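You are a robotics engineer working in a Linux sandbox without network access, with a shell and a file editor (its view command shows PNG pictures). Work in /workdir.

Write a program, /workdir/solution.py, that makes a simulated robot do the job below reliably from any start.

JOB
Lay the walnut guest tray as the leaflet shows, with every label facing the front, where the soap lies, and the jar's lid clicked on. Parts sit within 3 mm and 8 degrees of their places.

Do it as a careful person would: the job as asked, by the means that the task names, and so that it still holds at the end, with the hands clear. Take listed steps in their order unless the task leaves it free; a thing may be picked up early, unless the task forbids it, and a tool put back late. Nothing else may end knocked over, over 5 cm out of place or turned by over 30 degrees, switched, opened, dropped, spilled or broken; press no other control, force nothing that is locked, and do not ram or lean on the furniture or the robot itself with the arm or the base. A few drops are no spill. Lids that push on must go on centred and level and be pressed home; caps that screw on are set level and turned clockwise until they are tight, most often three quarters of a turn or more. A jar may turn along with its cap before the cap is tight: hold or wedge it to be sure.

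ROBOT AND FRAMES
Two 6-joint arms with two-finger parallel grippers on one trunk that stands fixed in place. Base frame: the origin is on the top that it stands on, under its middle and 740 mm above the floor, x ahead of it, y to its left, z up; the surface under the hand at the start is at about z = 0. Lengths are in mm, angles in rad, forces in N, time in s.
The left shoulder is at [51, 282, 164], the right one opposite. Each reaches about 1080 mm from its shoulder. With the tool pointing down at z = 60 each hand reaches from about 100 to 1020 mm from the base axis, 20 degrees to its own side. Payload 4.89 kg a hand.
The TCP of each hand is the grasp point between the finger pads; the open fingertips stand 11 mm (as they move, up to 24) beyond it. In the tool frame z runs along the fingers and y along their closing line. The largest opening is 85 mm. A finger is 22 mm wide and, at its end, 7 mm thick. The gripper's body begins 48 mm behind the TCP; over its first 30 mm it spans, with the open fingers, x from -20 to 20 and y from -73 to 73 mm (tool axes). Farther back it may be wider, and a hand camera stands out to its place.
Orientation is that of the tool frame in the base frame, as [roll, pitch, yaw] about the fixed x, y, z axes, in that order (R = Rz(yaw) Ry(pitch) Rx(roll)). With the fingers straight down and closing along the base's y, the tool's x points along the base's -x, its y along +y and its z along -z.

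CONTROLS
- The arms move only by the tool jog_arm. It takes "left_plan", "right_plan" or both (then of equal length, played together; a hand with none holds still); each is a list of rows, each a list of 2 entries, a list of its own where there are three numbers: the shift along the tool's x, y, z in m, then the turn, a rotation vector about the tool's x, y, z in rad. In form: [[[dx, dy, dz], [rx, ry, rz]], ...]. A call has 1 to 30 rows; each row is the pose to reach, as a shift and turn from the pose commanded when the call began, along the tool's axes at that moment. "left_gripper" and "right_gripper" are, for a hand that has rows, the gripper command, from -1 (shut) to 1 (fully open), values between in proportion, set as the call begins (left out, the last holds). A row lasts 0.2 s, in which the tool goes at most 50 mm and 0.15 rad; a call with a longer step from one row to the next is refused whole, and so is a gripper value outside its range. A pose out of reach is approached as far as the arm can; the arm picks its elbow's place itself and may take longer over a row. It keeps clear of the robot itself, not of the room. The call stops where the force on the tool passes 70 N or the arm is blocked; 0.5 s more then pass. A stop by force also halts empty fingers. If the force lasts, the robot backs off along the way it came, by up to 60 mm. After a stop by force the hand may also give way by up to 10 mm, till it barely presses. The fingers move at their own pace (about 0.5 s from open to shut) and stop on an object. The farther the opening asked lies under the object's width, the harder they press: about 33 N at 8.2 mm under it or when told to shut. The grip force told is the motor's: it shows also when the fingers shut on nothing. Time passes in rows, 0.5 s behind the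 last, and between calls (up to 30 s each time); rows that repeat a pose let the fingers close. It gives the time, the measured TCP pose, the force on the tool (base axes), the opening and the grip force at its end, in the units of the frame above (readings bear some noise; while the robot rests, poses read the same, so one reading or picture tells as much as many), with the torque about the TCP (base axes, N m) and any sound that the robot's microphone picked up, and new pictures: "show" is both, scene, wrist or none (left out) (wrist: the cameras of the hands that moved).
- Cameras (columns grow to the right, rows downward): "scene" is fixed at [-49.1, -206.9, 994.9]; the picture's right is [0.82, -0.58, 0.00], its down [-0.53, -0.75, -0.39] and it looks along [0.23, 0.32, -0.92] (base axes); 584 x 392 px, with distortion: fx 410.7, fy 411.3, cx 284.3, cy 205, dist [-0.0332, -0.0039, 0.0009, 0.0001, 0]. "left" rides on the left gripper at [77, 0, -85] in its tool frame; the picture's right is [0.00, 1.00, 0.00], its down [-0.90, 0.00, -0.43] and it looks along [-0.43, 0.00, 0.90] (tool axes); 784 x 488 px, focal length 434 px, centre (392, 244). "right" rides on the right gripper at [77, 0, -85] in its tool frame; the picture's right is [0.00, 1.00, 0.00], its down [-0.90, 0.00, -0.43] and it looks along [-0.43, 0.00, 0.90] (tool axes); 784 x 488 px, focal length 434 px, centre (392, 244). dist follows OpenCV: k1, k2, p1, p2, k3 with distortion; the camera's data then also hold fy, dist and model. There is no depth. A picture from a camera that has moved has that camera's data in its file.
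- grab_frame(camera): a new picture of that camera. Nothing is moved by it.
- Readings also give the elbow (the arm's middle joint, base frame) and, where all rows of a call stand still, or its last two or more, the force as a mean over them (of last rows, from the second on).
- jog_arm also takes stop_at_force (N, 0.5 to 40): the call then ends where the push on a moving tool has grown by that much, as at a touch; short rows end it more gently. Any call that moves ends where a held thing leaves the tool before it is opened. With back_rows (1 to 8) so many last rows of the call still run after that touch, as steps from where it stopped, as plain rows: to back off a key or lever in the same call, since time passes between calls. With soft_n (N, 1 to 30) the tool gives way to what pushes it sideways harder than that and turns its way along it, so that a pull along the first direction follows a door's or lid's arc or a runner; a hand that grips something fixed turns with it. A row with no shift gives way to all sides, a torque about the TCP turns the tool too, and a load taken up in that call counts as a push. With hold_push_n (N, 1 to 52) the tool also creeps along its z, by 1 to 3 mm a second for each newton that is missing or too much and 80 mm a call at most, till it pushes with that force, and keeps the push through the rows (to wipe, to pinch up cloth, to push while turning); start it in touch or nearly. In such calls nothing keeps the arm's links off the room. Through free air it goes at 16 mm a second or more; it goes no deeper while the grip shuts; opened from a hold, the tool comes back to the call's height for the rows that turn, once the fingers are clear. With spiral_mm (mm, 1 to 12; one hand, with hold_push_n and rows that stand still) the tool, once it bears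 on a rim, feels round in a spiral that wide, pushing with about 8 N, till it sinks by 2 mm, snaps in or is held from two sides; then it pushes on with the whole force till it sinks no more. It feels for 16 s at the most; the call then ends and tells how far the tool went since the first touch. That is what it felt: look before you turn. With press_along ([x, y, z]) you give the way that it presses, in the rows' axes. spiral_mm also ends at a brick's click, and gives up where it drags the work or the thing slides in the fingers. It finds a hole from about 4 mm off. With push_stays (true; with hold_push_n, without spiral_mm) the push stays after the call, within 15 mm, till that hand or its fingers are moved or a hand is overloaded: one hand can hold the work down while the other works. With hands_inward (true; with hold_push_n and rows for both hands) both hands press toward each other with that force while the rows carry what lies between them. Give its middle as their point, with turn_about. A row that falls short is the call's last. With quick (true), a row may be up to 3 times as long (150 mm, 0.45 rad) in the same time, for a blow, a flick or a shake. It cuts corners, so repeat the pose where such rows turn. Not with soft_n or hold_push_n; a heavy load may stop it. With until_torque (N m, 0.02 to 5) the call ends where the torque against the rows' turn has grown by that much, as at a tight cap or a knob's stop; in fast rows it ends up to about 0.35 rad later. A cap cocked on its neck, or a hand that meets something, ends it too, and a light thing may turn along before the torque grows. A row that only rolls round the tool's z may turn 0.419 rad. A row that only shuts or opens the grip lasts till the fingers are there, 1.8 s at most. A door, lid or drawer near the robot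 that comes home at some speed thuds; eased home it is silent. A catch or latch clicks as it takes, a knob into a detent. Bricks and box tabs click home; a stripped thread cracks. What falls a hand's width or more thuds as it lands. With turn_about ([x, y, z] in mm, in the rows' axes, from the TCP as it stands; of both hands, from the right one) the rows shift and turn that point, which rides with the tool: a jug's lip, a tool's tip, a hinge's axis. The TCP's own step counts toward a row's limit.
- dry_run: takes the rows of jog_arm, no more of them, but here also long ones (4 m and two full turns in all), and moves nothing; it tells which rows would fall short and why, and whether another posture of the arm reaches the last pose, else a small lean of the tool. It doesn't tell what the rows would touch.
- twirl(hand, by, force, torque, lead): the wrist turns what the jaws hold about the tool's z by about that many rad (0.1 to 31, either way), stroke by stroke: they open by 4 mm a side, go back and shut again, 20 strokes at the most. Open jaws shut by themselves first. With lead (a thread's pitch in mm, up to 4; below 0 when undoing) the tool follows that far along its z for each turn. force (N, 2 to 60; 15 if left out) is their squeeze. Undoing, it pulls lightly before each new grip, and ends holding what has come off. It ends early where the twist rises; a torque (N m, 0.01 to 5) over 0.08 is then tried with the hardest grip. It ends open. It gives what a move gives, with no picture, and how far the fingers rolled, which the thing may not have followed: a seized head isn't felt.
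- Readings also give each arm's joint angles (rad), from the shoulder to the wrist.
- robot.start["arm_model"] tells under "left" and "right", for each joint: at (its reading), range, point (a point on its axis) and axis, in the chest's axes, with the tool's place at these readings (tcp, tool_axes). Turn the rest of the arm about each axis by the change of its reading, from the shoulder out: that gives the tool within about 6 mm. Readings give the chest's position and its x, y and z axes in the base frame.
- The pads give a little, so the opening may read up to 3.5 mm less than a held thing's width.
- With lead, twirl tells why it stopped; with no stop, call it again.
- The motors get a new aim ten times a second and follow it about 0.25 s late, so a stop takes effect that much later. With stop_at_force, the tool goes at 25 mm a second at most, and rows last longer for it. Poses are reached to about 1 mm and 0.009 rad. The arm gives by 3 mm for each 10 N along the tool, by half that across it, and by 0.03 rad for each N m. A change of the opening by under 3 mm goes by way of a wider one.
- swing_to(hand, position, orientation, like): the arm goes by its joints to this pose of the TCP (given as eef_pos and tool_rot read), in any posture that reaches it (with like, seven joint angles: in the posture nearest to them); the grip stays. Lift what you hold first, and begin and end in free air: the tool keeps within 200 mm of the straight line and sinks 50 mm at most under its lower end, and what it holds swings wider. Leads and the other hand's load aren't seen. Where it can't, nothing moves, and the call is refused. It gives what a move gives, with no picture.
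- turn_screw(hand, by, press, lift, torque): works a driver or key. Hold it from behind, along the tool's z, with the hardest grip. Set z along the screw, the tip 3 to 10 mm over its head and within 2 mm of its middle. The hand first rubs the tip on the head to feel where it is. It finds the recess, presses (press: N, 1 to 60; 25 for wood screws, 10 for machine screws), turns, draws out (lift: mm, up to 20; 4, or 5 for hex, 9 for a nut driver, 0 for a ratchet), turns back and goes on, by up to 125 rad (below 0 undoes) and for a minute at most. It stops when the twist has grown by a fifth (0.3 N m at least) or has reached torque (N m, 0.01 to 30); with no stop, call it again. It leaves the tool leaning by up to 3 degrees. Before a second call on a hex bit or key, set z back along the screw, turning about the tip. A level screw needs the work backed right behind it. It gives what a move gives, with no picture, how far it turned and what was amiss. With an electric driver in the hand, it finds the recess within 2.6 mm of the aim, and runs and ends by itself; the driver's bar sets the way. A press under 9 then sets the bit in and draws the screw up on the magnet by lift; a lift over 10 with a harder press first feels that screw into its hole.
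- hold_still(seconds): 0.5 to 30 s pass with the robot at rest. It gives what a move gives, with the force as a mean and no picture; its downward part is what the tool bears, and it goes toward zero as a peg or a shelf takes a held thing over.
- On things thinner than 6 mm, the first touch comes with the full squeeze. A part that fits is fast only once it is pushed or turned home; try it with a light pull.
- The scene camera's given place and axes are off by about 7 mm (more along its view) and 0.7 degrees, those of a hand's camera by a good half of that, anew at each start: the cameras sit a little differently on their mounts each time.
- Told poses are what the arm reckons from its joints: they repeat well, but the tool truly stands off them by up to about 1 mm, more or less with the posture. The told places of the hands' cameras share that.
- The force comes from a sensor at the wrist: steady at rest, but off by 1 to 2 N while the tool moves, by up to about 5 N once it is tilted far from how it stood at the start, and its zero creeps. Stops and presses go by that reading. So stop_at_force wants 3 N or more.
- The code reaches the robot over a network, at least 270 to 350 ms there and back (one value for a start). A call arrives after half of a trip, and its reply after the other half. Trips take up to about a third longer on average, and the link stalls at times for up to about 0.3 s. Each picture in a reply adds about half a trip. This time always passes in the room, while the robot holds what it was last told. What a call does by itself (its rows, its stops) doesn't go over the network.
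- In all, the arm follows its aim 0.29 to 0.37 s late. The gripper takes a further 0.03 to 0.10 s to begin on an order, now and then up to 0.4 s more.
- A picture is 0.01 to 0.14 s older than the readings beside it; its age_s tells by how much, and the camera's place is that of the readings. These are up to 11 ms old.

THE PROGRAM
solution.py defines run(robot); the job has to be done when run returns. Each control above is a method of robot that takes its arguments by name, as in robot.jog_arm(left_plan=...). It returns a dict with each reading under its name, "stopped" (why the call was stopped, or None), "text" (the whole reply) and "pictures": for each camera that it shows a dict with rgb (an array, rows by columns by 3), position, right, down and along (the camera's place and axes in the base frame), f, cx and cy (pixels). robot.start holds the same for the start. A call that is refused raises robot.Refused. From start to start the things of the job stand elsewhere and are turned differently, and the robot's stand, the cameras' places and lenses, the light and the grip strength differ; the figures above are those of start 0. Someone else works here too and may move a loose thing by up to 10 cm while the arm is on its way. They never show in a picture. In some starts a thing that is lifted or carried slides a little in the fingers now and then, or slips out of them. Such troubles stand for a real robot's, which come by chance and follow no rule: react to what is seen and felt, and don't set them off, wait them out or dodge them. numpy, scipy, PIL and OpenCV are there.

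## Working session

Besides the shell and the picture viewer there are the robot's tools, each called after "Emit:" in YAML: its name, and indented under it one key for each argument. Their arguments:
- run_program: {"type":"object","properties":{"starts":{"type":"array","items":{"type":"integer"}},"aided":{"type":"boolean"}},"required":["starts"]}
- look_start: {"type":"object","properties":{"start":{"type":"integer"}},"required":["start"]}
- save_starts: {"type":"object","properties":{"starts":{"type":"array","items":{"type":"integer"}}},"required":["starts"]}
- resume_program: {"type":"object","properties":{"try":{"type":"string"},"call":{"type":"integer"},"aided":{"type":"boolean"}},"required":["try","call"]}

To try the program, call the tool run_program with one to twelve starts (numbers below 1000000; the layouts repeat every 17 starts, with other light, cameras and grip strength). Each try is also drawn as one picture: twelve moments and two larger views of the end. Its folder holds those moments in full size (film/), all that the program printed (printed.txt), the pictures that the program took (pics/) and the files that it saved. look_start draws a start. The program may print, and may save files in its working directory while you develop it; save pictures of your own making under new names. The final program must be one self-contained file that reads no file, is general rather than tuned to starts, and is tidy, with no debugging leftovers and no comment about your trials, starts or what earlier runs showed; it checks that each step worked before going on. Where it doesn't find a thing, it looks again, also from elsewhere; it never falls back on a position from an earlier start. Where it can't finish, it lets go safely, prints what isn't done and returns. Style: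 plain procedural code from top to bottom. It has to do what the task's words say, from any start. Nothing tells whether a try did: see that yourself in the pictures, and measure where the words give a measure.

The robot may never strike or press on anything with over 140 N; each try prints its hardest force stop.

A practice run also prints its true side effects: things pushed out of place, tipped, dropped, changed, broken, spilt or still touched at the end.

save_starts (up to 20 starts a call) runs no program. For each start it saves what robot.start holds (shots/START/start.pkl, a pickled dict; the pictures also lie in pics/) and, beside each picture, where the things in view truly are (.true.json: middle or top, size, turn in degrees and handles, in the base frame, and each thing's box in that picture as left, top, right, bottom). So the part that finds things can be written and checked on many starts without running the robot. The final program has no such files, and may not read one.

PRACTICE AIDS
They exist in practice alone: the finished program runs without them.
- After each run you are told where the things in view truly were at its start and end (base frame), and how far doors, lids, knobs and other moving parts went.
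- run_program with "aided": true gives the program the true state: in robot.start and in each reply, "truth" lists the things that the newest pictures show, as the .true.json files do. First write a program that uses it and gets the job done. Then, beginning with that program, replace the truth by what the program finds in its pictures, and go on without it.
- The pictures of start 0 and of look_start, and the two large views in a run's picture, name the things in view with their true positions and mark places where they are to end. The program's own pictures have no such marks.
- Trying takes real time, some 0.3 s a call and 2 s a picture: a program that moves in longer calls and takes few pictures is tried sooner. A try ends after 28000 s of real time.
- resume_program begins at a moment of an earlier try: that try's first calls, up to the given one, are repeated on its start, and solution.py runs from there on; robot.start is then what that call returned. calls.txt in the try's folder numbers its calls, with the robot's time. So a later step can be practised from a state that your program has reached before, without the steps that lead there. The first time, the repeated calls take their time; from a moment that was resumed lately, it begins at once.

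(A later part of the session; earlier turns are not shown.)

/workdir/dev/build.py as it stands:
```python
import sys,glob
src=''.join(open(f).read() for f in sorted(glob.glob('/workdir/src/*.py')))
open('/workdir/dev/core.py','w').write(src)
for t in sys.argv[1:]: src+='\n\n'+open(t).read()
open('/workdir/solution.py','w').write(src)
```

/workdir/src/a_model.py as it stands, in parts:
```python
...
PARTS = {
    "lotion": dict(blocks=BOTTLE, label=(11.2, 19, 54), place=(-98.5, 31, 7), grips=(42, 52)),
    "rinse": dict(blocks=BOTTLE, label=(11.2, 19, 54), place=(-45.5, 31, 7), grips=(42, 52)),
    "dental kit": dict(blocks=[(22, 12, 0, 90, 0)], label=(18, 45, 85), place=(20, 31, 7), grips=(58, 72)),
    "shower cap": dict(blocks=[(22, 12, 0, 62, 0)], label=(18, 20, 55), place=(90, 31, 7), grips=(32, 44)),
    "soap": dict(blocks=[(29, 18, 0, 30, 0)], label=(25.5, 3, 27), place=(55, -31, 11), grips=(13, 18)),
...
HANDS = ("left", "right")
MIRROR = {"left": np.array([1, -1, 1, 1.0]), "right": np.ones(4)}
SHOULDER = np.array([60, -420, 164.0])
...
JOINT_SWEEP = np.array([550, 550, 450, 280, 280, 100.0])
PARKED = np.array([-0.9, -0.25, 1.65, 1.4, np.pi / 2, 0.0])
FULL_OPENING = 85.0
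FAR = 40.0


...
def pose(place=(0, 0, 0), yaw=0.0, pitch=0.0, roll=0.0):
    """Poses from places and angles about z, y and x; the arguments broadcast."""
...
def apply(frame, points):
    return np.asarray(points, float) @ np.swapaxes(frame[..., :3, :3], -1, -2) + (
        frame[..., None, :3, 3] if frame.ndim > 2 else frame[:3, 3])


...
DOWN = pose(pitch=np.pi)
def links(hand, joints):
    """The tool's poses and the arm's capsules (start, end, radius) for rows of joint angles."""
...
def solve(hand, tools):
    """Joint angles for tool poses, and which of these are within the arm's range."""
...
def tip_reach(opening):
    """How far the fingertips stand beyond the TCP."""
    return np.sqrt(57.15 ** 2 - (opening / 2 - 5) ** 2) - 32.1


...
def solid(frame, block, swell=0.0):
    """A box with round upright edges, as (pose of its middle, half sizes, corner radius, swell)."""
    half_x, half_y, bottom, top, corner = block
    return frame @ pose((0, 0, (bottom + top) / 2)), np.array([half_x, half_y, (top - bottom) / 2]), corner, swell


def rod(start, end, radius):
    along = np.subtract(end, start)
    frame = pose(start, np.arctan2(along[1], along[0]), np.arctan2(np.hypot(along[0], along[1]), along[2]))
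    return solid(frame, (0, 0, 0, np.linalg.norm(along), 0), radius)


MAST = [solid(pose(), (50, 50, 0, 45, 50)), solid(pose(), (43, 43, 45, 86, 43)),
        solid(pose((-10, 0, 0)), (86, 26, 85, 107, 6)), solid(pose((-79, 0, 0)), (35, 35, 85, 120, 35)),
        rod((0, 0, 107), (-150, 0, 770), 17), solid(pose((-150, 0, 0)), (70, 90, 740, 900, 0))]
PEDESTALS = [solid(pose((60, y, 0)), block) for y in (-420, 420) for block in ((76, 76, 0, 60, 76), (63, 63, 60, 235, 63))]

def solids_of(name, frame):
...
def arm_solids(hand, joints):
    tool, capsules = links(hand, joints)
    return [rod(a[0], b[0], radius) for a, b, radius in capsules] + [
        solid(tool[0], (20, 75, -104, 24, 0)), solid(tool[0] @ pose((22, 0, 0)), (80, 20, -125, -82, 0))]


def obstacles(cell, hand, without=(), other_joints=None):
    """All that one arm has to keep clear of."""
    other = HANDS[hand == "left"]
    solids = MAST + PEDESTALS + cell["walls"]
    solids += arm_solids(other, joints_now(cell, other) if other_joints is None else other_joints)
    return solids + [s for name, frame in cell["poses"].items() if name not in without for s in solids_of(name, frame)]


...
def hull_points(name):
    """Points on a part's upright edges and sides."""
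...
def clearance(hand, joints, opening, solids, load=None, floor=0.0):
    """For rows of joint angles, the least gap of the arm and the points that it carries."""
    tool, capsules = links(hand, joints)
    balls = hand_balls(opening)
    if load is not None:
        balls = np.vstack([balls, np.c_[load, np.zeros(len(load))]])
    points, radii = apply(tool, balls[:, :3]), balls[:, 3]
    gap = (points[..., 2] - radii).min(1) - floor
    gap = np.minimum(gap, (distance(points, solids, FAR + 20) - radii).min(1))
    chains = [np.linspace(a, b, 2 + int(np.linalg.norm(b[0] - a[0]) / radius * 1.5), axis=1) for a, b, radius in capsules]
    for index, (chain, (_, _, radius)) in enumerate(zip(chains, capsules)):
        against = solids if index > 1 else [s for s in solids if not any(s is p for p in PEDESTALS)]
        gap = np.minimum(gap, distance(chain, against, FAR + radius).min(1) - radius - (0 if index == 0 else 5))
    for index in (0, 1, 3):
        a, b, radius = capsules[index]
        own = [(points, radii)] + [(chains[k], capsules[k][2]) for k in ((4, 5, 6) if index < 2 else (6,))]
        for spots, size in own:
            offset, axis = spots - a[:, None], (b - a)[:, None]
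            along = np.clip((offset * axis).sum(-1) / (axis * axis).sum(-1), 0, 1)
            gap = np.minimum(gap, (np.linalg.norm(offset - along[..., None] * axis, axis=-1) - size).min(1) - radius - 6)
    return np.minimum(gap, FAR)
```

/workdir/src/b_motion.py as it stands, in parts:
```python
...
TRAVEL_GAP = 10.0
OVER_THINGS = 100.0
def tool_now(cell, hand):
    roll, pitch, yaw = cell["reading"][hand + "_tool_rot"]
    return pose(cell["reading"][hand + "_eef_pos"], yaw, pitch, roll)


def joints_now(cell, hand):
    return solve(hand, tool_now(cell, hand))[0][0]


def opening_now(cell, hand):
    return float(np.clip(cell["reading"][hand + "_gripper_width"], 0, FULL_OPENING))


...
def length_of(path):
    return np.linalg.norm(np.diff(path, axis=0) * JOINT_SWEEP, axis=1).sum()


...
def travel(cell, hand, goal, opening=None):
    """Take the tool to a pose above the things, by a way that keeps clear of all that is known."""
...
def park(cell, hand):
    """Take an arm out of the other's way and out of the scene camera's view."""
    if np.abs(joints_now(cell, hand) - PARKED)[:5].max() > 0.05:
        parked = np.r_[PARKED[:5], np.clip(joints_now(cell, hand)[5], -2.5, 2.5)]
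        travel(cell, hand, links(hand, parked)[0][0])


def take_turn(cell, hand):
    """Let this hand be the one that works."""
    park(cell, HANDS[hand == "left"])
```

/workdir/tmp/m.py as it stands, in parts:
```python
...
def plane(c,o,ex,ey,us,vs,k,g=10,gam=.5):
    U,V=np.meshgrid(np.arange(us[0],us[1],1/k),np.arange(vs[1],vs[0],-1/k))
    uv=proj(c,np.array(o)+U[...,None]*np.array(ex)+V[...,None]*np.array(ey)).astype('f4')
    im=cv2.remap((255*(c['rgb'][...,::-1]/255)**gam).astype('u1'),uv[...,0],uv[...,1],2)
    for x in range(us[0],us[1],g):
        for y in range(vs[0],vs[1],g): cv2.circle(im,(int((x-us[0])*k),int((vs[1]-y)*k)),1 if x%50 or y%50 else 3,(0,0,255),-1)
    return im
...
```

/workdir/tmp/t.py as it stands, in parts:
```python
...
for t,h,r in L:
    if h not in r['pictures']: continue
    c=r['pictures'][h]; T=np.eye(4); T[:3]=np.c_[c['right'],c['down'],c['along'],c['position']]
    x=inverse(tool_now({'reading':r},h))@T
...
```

```bash
cd /workdir; cat > src/c_camera.py <<'EOF'


# ---------------------------------------------------------------------------------- cameras

MOUNT = pose((77, 0, -85), pitch=-0.4445) @ pose(yaw=np.pi / 2)
PICTURE_SIZE = (784, 488)


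def finger_solids(tool, opening, swell):
    side, tip = opening / 2, tip_reach(opening)
    return [solid(tool @ pose((0, sign * y, 0)), block, swell) for sign in (-1, 1) for y, block in (
        (side + 6.5, (11, 6.5, tip - 40, tip, 0)), (side + 16, (19, 18, -90, tip - 36, 0)))]


def camera_of(view):
    """A view's camera pose, corrected by what is known of its mount."""
    return view["told"] @ view["mount"]


def project(view, points, camera=None):
    """Pixel positions and depths of points."""
    camera = camera_of(view) if camera is None else camera
    local = (points - camera[:3, 3]) @ camera[:3, :3]
    depth = local[..., 2]
    x, y = (np.clip(local[..., k] / np.maximum(depth, 1e-3), -2, 2) for k in (0, 1))
    if view["dist"] is not None:
        k1, k2, p1, p2, k3 = view["dist"]
        r2 = x * x + y * y
        gain = 1 + r2 * (k1 + r2 * (k2 + r2 * k3))
        x, y = x * gain + 2 * p1 * x * y + p2 * (r2 + 2 * x * x), y * gain + p1 * (r2 + 2 * y * y) + 2 * p2 * x * y
    return np.stack([x, y], -1) * view["focal"] + view["centre"], depth


def on_level(view, pixels, height):
    """Where the rays of pixels meet a level plane."""
    (fx, fy), (cx, cy) = view["focal"], view["centre"]
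    flat = cv2.undistortPoints(np.reshape(pixels, (-1, 1, 2)).astype(float),
                               np.array([[fx, 0, cx], [0, fy, cy], [0, 0, 1.0]]), view["dist"])[:, 0]
    camera = camera_of(view)
    rays = np.c_[flat, np.ones(len(flat))] @ camera[:3, :3].T
    return camera[:3, 3] + rays * ((height - camera[2, 3]) / np.minimum(rays[:, 2:], -1e-3))


def blocked(eye, points, solids):
    """Which of the points are hidden from the eye."""
    hidden = np.zeros(len(points), bool)
    slabs = np.array([[1, 0, 0], [0, 1, 0], [0, 0, 1], [0.7071, 0.7071, 0], [0.7071, -0.7071, 0]]).T
    for frame, half, corner, swell in solids:
        diagonal = 0.7071 * (half[0] + half[1] - 2 * corner) + corner
        reach = np.r_[half, diagonal, diagonal] + swell
        axes = frame[:3, :3] @ slabs
        start, ray = (eye - frame[:3, 3]) @ axes, (points - eye) @ axes + 1e-9
        first, second = (-reach - start) / ray, (reach - start) / ray
        enter, leave = np.minimum(first, second).max(1), np.maximum(first, second).min(1)
        hidden |= (enter < leave) & (enter > 0) & (enter < 0.995)
    return hidden


def in_sight(view, points, solids=(), border=4):
    pixels, depth = project(view, points)
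    seen = (depth > 20) & (pixels > border).all(1) & (pixels < np.subtract(view["size"], border + 1)).all(1)
    seen[seen] = ~blocked(camera_of(view)[:3, 3], points[seen], view["blockers"] + list(solids))
    return seen


def robot_blockers(cell, hand, joints, opening):
    """The parts of the robot that may hide things from a camera."""
    solids = MAST[:5] + PEDESTALS
    for other in HANDS:
        if other == hand:
            tool, capsules = links(hand, joints)
            solids += [rod(a[0], b[0], radius) for a, b, radius in capsules[:4]]
            solids += finger_solids(tool[0], opening, 1.5 if hand in cell["calibrated"] else 5.0)
        else:
            solids += arm_solids(other, joints_now(cell, other))
    return solids


def new_view(cell, name, picture):
    """A picture with its camera's data, and what of the robot stood in it."""
    told = np.eye(4)
    told[:3] = np.c_[picture["right"], picture["down"], picture["along"], picture["position"]]
    joints, opening = (joints_now(cell, name), opening_now(cell, name)) if name in HANDS else (None, None)
    return dict(camera=name, rgb=picture["rgb"], size=picture["rgb"].shape[1::-1], told=told, mount=cell["mounts"][name],
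                focal=np.array([picture["f"], picture.get("fy", picture["f"])]),
                centre=np.array([picture["cx"], picture["cy"]]) - 0.5,
                dist=np.array(picture["dist"], float) if "dist" in picture else None,
                tool=tool_now(cell, name) if name in HANDS else None,
                blockers=robot_blockers(cell, name, joints, opening))


def snap(cell, name):
    """A new view from a camera at rest."""
    cell["reading"] = cell["robot"].hold_still(seconds=0.5)
    return new_view(cell, name, cell["robot"].grab_frame(camera=name)["pictures"][name])


def planned_view(cell, hand, joints):
    """The geometry of the view that a hand would have in a posture."""
    return dict(told=links(hand, joints)[0][0] @ MOUNT, mount=np.eye(4), size=PICTURE_SIZE, focal=434.0,
                centre=np.divide(PICTURE_SIZE, 2), dist=None, blockers=robot_blockers(cell, hand, joints, FULL_OPENING))


def viewpoints(cell, hand, target, ranges):
    """Clear postures, with their tool poses, in which the hand's camera has the target near its middle."""
    grid = np.array(list(itertools.product(np.radians(np.arange(0, 360, 20)), (0.0, 0.3, 0.55), (-0.25, 0.05), ranges)))
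    turns = pose(yaw=grid[:, 0], pitch=-grid[:, 1]) @ DOWN
    aim = MOUNT[:3, 3] + grid[:, 3:] * (np.cos(grid[:, 2:3]) * MOUNT[:3, 2] + np.sin(grid[:, 2:3]) * MOUNT[:3, 1])
    tools = pose(target) @ turns @ pose(-aim)
    joints, reachable = solve(hand, tools)
    joints, tools = joints[reachable], tools[reachable]
    if len(joints):
        clear = clearance(hand, joints, FULL_OPENING, obstacles(cell, hand, other_joints=PARKED), None, OVER_THINGS) > TRAVEL_GAP + 2
        joints, tools = joints[clear], tools[clear]
    return joints, tools


def go_and_look(cell, targets, worth, ranges=(230, 290, 360), hands=HANDS):
    """Take a view of one of the targets from where `worth(view)` is high and the way is short."""
    options = []
    for hand in hands:
        here = joints_now(cell, hand)
        change_over = 0.0 if np.abs(joints_now(cell, HANDS[hand == "left"]) - PARKED)[:5].max() < 0.05 else 0.15
        for target in targets:
            for joints, tool in zip(*viewpoints(cell, hand, target, ranges)):
                options.append((change_over + length_of([here, joints]) / 3000, hand, joints, tool))
    options = [options[k] for k in np.random.default_rng(len(cell["views"])).permutation(len(options))[:160]]
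    rated = [(worth(planned_view(cell, hand, joints)), cost, hand, tool) for cost, hand, joints, tool in options]
    rated = sorted((option for option in rated if option[0] > 0), key=lambda option: option[1] - option[0])
    for _, _, hand, tool in rated[:6]:
        try:
            take_turn(cell, hand)
            travel(cell, hand, tool, FULL_OPENING)
        except Trouble as trouble:
            print("looking from elsewhere:", trouble)
            continue
        return snap(cell, hand)
    return None
EOF
cat > dev/collect.py <<'EOF'
import pickle,time,json
NAMES={'walnut guest tray':'tray','body lotion bottle':'lotion','mouth rinse bottle':'rinse','dental kit carton':'dental kit','shower cap carton':'shower cap','wrapped face soap':'soap','cotton pad jar':'jar','bamboo jar lid':'lid','guest tray leaflet':'leaflet','white supply tray':'supply'}
def truth_poses(r):
    return {NAMES[t['name']]:pose((t['centre'][0],t['centre'][1],t['foot_top_z'][0]),np.radians(t['yaw'])) for t in r.get('truth',[]) if t['name'] in NAMES}
class Spy:
    def __init__(s,robot): s.r=robot; s.start=robot.start; s.Refused=robot.Refused; s.truth=truth_poses(robot.start)
    def __getattr__(s,n):
        def f(**k):
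            o=getattr(s.r,n)(**k)
            if n=='grab_frame': s.truth.update(truth_poses(o)); s.last=o.get('truth')
            return o
        return f
def run(robot):
    robot=Spy(robot)
    cell=dict(robot=robot,reading=robot.start,poses=robot.truth,walls=[],held=dict(left=None,right=None),calibrated=set(),mounts={n:np.eye(4) for n in HANDS+('scene',)},views=[])
    if 'leaflet' not in robot.truth:
        print('no leaflet'); robot.truth['leaflet']=pose((-170,0,0),np.pi/2)
    x=650 if robot.truth['leaflet'][0,3]>0 else -330
    cell['walls']=[solid(pose((x+np.sign(x)*100,0,0)),(100,2000,0,2000,0))]
    def keep(v,tag):
        if v is None: print('no view',tag); return
        v['truth']=dict(robot.truth); v['tag']=tag; v['listed']=robot.last; cell['views'].append(v)
    robot.last=robot.start['truth']
    for n in ('scene','left','right'): keep(new_view(cell,n,robot.start['pictures'][n]),'start')
    for h in HANDS: park(cell,h)
    keep(snap(cell,'scene'),'parked')
    def others(name): return [s for n,f in cell['poses'].items() if n!=name for s in solids_of(n,f)]
    for hand in ('right','left'):
        used=[]
        for k in range(4):
            T=cell['poses']['tray']; pts=apply(T,list(itertools.product(np.linspace(-128,128,6),(-61,0,61),(21,))))
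            def worth(v):
                d=camera_of(v)[:3,0]
                return in_sight(v,pts,others('tray')).mean()*2+min([np.linalg.norm(d-u) for u in used]+[1.5])
            v=go_and_look(cell,[T[:3,3]+(0,0,21)],worth,hands=[hand])
            keep(v,'tray')
            if v: used.append(camera_of(v)[:3,0])
    for name in list(PARTS):
        if name not in cell['poses']: print('unknown',name); continue
        T=cell['poses'][name]; pts=apply(T,hull_points(name))
        keep(go_and_look(cell,[pts.mean(0)],lambda v:in_sight(v,pts,others(name)).mean()*2+np.random.rand()*.3),name)
    pickle.dump(cell['views'],open('views.pkl','wb'))
    print('done',len(cell['views']),sorted(robot.truth))
EOF
python3 dev/build.py dev/collect.py
```

```text
(no output)
```

Emit:
run_program:
  starts: [0,12]
  aided: true

```text
start 0: the program ran to its end; ended at 135 s after 62 calls; force stops 0; side effects: none; picture: runs/005_start0/film.png
truly, at the start (base frame, mm): walnut guest tray middle [152.0, -145.0, 11.0], turned -83.0 degrees; body lotion bottle middle [300.0, 330.0, 41.0], turned 166.0 degrees; mouth rinse bottle middle [315.0, -14.0, 41.0], turned -77.0 degrees; dental kit carton middle [-41.0, 235.0, 45.0], turned -16.0 degrees; shower cap carton middle [285.0, 152.0, 31.0], turned -109.0 degrees; wrapped face soap middle [124.0, 285.0, 19.0], turned -90.0 degrees; cotton pad jar middle [126.0, 180.0, 27.0], turned -90.0 degrees; bamboo jar lid middle [127.0, 74.0, 13.0], turned 79.0 degrees; guest tray leaflet middle [481.0, 19.0, 133.0], turned -92.0 degrees; white supply tray middle [160.0, 190.0, 7.0], turned -90.0 degrees
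truly, at the end (base frame, mm): walnut guest tray middle [152.0, -145.0, 11.0], turned -83.0 degrees; body lotion bottle middle [300.0, 330.0, 41.0], turned 166.0 degrees; mouth rinse bottle middle [315.0, -14.0, 41.0], turned -77.0 degrees; dental kit carton middle [-41.0, 235.0, 45.0], turned -16.0 degrees; shower cap carton middle [285.0, 152.0, 31.0], turned -109.0 degrees; wrapped face soap middle [124.0, 285.0, 19.0], turned -90.0 degrees; cotton pad jar middle [126.0, 180.0, 27.0], turned -90.0 degrees; bamboo jar lid middle [127.0, 74.0, 13.0], turned 79.0 degrees; white supply tray middle [160.0, 190.0, 7.0], turned -90.0 degrees; guest tray leaflet middle [481.0, 19.0, 133.0], turned -92.0 degrees
looking from elsewhere: the left arm stopped on its way: None
looking from elsewhere: the left arm stopped on its way: None
looking from elsewhere: the left arm stopped on its way: None
looking from elsewhere: the left arm stopped on its way: None
looking from elsewhere: the left arm stopped on its way: None
looking from elsewhere: the left arm stopped on its way: None
no view tray
looking from elsewhere: the left arm stopped on its way: None
looking from elsewhere: the left arm stopped on its way: None
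looking from elsewhere: the left arm stopped on its way: None
looking from elsewhere: the left arm stopped on its way: None
looking from elsewhere: the left arm stopped on its way: None
looking from elsewhere: the left arm stopped on its way: None
no view tray
done 17 ['dental kit', 'jar', 'leaflet', 'lid', 'lotion', 'rinse', 'shower cap', 'soap', 'supply', 'tray']

start 12: the program ran to its end; ended at 133 s after 57 calls; force stops 0; side effects: none; picture: runs/005_start12/film.png
truly, at the start (base frame, mm): walnut guest tray middle [168.0, 119.0, 11.0], turned 84.0 degrees; body lotion bottle middle [90.0, -117.0, 45.0], turned 2.0 degrees; mouth rinse bottle middle [43.0, 164.0, 41.0], turned -16.0 degrees; dental kit carton middle [334.0, -273.0, 45.0], turned -83.0 degrees; shower cap carton middle [-3.0, -211.0, 31.0], turned 0.0 degrees; wrapped face soap middle [176.0, -285.0, 19.0], turned 90.0 degrees; cotton pad jar middle [155.0, -177.0, 27.0], turned 87.0 degrees; bamboo jar lid middle [174.0, -90.0, 13.0], turned 90.0 degrees
truly, at the end (base frame, mm): walnut guest tray middle [168.0, 119.0, 11.0], turned 84.0 degrees; body lotion bottle middle [90.0, -117.0, 45.0], turned 2.0 degrees; dental kit carton middle [334.0, -273.0, 45.0], turned -83.0 degrees; shower cap carton middle [-3.0, -211.0, 31.0], turned 0.0 degrees; wrapped face soap middle [176.0, -285.0, 19.0], turned 90.0 degrees; cotton pad jar middle [155.0, -177.0, 27.0], turned 87.0 degrees; bamboo jar lid middle [174.0, -90.0, 13.0], turned 90.0 degrees; white supply tray middle [140.0, -190.0, 7.0], turned 90.0 degrees; guest tray leaflet middle [-166.0, -57.0, 133.0], turned 91.0 degrees
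no leaflet
looking from elsewhere: the left arm stopped on its way: None
done 19 ['dental kit', 'jar', 'leaflet', 'lid', 'lotion', 'rinse', 'shower cap', 'soap', 'supply', 'tray']
```

```bash
cd /workdir; python3 - <<'EOF'
s=open('dev/collect.py').read()
s=s.replace("""            if n=='grab_frame'""","""            if n=='jog_arm':
                odd=[l for l in o['text'].split('\\n') if not re.match(r'(clock|left_|right_|chest|left joints|right joints)',l)]
                if odd: print('  !',o['clock'],odd,o['left_joint angles'],o['right_joint angles'])
            if n=='grab_frame'""").replace("import pickle,time,json","import pickle,time,json,re")
open('dev/collect.py','w').write(s)
EOF
python3 dev/build.py dev/collect.py
```

```text
(no output)
```

Emit:
run_program:
  starts: [0]
  aided: true

```text
start 0: the program ran to its end; ended at 131 s after 62 calls; force stops 0; side effects: none; picture: runs/006_start0/film.png
truly, at the start (base frame, mm): walnut guest tray middle [152.0, -145.0, 11.0], turned -83.0 degrees; body lotion bottle middle [300.0, 330.0, 41.0], turned 166.0 degrees; mouth rinse bottle middle [315.0, -14.0, 41.0], turned -77.0 degrees; dental kit carton middle [-41.0, 235.0, 45.0], turned -16.0 degrees; shower cap carton middle [285.0, 152.0, 31.0], turned -109.0 degrees; wrapped face soap middle [124.0, 285.0, 19.0], turned -90.0 degrees; cotton pad jar middle [126.0, 180.0, 27.0], turned -90.0 degrees; bamboo jar lid middle [127.0, 74.0, 13.0], turned 79.0 degrees; guest tray leaflet middle [481.0, 19.0, 133.0], turned -92.0 degrees; white supply tray middle [160.0, 190.0, 7.0], turned -90.0 degrees
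truly, at the end (base frame, mm): walnut guest tray middle [152.0, -145.0, 11.0], turned -83.0 degrees; body lotion bottle middle [300.0, 330.0, 41.0], turned 166.0 degrees; mouth rinse bottle middle [315.0, -14.0, 41.0], turned -77.0 degrees; dental kit carton middle [-41.0, 235.0, 45.0], turned -16.0 degrees; shower cap carton middle [285.0, 152.0, 31.0], turned -109.0 degrees; wrapped face soap middle [124.0, 285.0, 19.0], turned -90.0 degrees; cotton pad jar middle [126.0, 180.0, 27.0], turned -90.0 degrees; bamboo jar lid middle [127.0, 74.0, 13.0], turned 79.0 degrees; white supply tray middle [160.0, 190.0, 7.0], turned -90.0 degrees; guest tray leaflet middle [481.0, 19.0, 133.0], turned -92.0 degrees
rt by 4.0 mm and 0.052 rad)'] [1.265, 0.122, 0.0, 1.712, 1.833, 1.567, 0.284] [-0.895, -0.248, 0.0, 1.648, 1.398, 1.574, -0.801]
looking from elsewhere: the left arm stopped on its way: None
no view tray
  ! 78.1 ['left hand out of reach, approached as far as the arm can: row 2 (row 2: the arm would meet the other arm; short by 9.0 mm and 0.175 rad)'] [1.265, 0.122, 0.0, 1.712, 1.833, 1.567, 0.284] [-0.895, -0.248, 0.0, 1.648, 1.398, 1.574, -0.801]
looking from elsewhere: the left arm stopped on its way: None
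  ! 79.2 ['left hand out of reach, approached as far as the arm can: row 1 (row 1: the arm would meet the other arm; short by 1.0 mm and 0.052 rad)'] [1.265, 0.122, 0.0, 1.712, 1.833, 1.567, 0.284] [-0.895, -0.248, 0.0, 1.648, 1.398, 1.574, -0.801]
looking from elsewhere: the left arm stopped on its way: None
  ! 81.0 ['left hand out of reach, approached as far as the arm can: row 1 (row 1: the arm would meet the other arm; short by 8.0 mm and 0.052 rad)'] [1.265, 0.122, 0.0, 1.712, 1.833, 1.567, 0.284] [-0.895, -0.248, 0.0, 1.648, 1.398, 1.574, -0.801]
looking from elsewhere: the left arm stopped on its way: None
  ! 82.3 ['left hand out of reach, approached as far as the arm can: row 1 (row 1: the arm would meet the other arm; short by 4.0 mm and 0.07 rad)'] [1.265, 0.122, 0.0, 1.712, 1.833, 1.567, 0.284] [-0.895, -0.248, 0.0, 1.648, 1.398, 1.574, -0.801]
looking from elsewhere: the left arm stopped on its way: None
  ! 83.5 ['left hand out of reach, approached as far as the arm can: row 1 (row 1: the arm would meet the other arm; short by 2.0 mm and 0.052 rad)'] [1.265, 0.122, 0.0, 1.712, 1.833, 1.567, 0.284] [-0.895, -0.248, 0.0, 1.648, 1.398, 1.574, -0.801]
looking from elsewhere: the left arm stopped on its way: None
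  ! 84.6 ['left hand out of reach, approached as far as the arm can: row 1 (row 1: the arm would meet the other arm; short by 4.0 mm and 0.052 rad)'] [1.265, 0.122, 0.0, 1.712, 1.833, 1.567, 0.284] [-0.895, -0.248, 0.0, 1.648, 1.398, 1.574, -0.801]
looking from elsewhere: the left arm stopped on its way: None
no view tray
  ! 86.3 ['left hand out of reach, approached as far as the arm can: row 1 (row 1: the arm would meet the other arm; short by 8.0 mm and 0.052 rad)'] [1.265, 0.122, 0.0, 1.712, 1.833, 1.567, 0.284] [-0.895, -0.248, 0.0, 1.648, 1.398, 1.574, -0.801]
looking from elsewhere: the left arm stopped on its way: None
done 17 ['dental kit', 'jar', 'leaflet', 'lid', 'lotion', 'rinse', 'shower cap', 'soap', 'supply', 'tray']
```

```bash
cd /workdir; head -3 runs/006_start0/printed.txt; cat > tmp/t.py <<'EOF'
import sys; sys.path.insert(0,'/workdir/dev')
from core import *
np.set_printoptions(suppress=True,precision=0,linewidth=150)
ql=[1.265, 0.122, 1.712, 1.833, 1.567, 0.284]; qr=[-0.895, -0.248, 1.648, 1.398, 1.574, -0.801]
print(links('left',ql)[0][0,:3,3], clearance('left',ql,85,arm_solids('right',qr)))
for a,b,r in links('right',qr)[1]: print(a,b,r)
for a,b,r in links('left',ql)[1]: print(a,b,r)
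EOF
python3 tmp/t.py
```

```text
  ! 69.8 ['left hand out of reach, approached as far as the arm can: row 7 (row 7: the arm would meet the other arm; short by 9.0 mm and 0.157 rad)'] [1.264, 0.122, 0.0, 1.712, 1.833, 1.567, 0.283] [-0.895, -0.248, 0.0, 1.648, 1.398, 1.574, -0.801]
looking from elsewhere: the left arm stopped on its way: None
  ! 71.5 ['left hand out of reach, approached as far as the arm can: row 1 (row 1: the arm would meet the other arm; short by 8.0 mm and 0.052 rad)'] [1.265, 0.122, 0.0, 1.712, 1.833, 1.567, 0.284] [-0.895, -0.248, 0.0, 1.648, 1.398, 1.574, -0.801]
[  91. -126.  242.] [32.]
[[  90. -396.  164.]] [[ 183. -321.  164.]] 60
[[ 168. -334.  164.]] [[ 106. -257.  552.]] 50
[[   0. -334.  576.]] [[ 117. -240.  576.]] 60
[[   6. -342.  578.]] [[ 241. -634.  642.]] 40
[[ 226. -648.  643.]] [[ 341. -556.  643.]] 42
[[ 330. -542.  643.]] [[ 403. -634.  642.]] 42
[[ 404. -634.  662.]] [[ 403. -634.  535.]] 41
[[ 24. 409. 164.]] [[-91. 372. 164.]] 60
[[-72. 378. 164.]] [[-57. 332. 561.]] 50
[[ 69. 369. 586.]] [[-74. 323. 586.]] 60
[[ 72. 359. 583.]] [[182.   9. 484.]] 40
[[202.  14. 484.]] [[ 62. -31. 484.]] 42
[[ 56. -13. 484.]] [[  92. -126.  484.]] 42
[[  92. -126.  504.]] [[  91. -126.  377.]] 41
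```

```bash
cd /workdir; python3 - <<'EOF'
s=open('src/a_model.py').read()
s=s.replace("PARKED = np.array([-0.9, -0.25, 1.65, 1.4, np.pi / 2, 0.0])","PARKED = np.array([-1.25, -0.22, 1.87, 1.65, np.pi / 2, 0.0])")
s=s.replace("""    solids += arm_solids(other, joints_now(cell, other) if other_joints is None else other_joints)
""","""    other_joints = joints_now(cell, other) if other_joints is None else other_joints
    solids += [(*shape, swell + BETWEEN_ARMS) for *shape, swell in arm_solids(other, other_joints) + PEDESTALS[other]]
""").replace("solids = MAST + PEDESTALS + cell","solids = MAST + PEDESTALS[hand] + cell")
s=s.replace("""PEDESTALS = [solid(pose((60, y, 0)), block) for y in (-420, 420) for block in ((76, 76, 0, 60, 76), (63, 63, 60, 235, 63))]""",
"""PEDESTALS = {hand: [solid(pose(SHOULDER * MIRROR[hand][:3] * (1, 1, 0)), block)
                    for block in ((76, 76, 0, 60, 76), (63, 63, 60, 235, 63))] for hand in HANDS}""")
s=s.replace("for p in PEDESTALS)]","for p in PEDESTALS[hand])]").replace("FAR = 40.0","FAR = 40.0\nBETWEEN_ARMS = 34.0")
open('src/a_model.py','w').write(s)
s=open('src/c_camera.py').read()
s=s.replace("MAST[:5] + PEDESTALS","MAST[:5] + PEDESTALS[\"left\"] + PEDESTALS[\"right\"]")
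open('src/c_camera.py','w').write(s)
s=open('dev/collect.py').read()
s=s.replace("(100,2000,0,2000,0))]","(100,2000,0,2000,0))]+[solid(pose((0,y,0)),(2000,100,0,2000,0)) for y in (-1000,1000)]").replace("(-170,0,0)","(-166,-57,0)")
open('dev/collect.py','w').write(s)
EOF
python3 dev/build.py dev/collect.py
```

```text
(no output)
```

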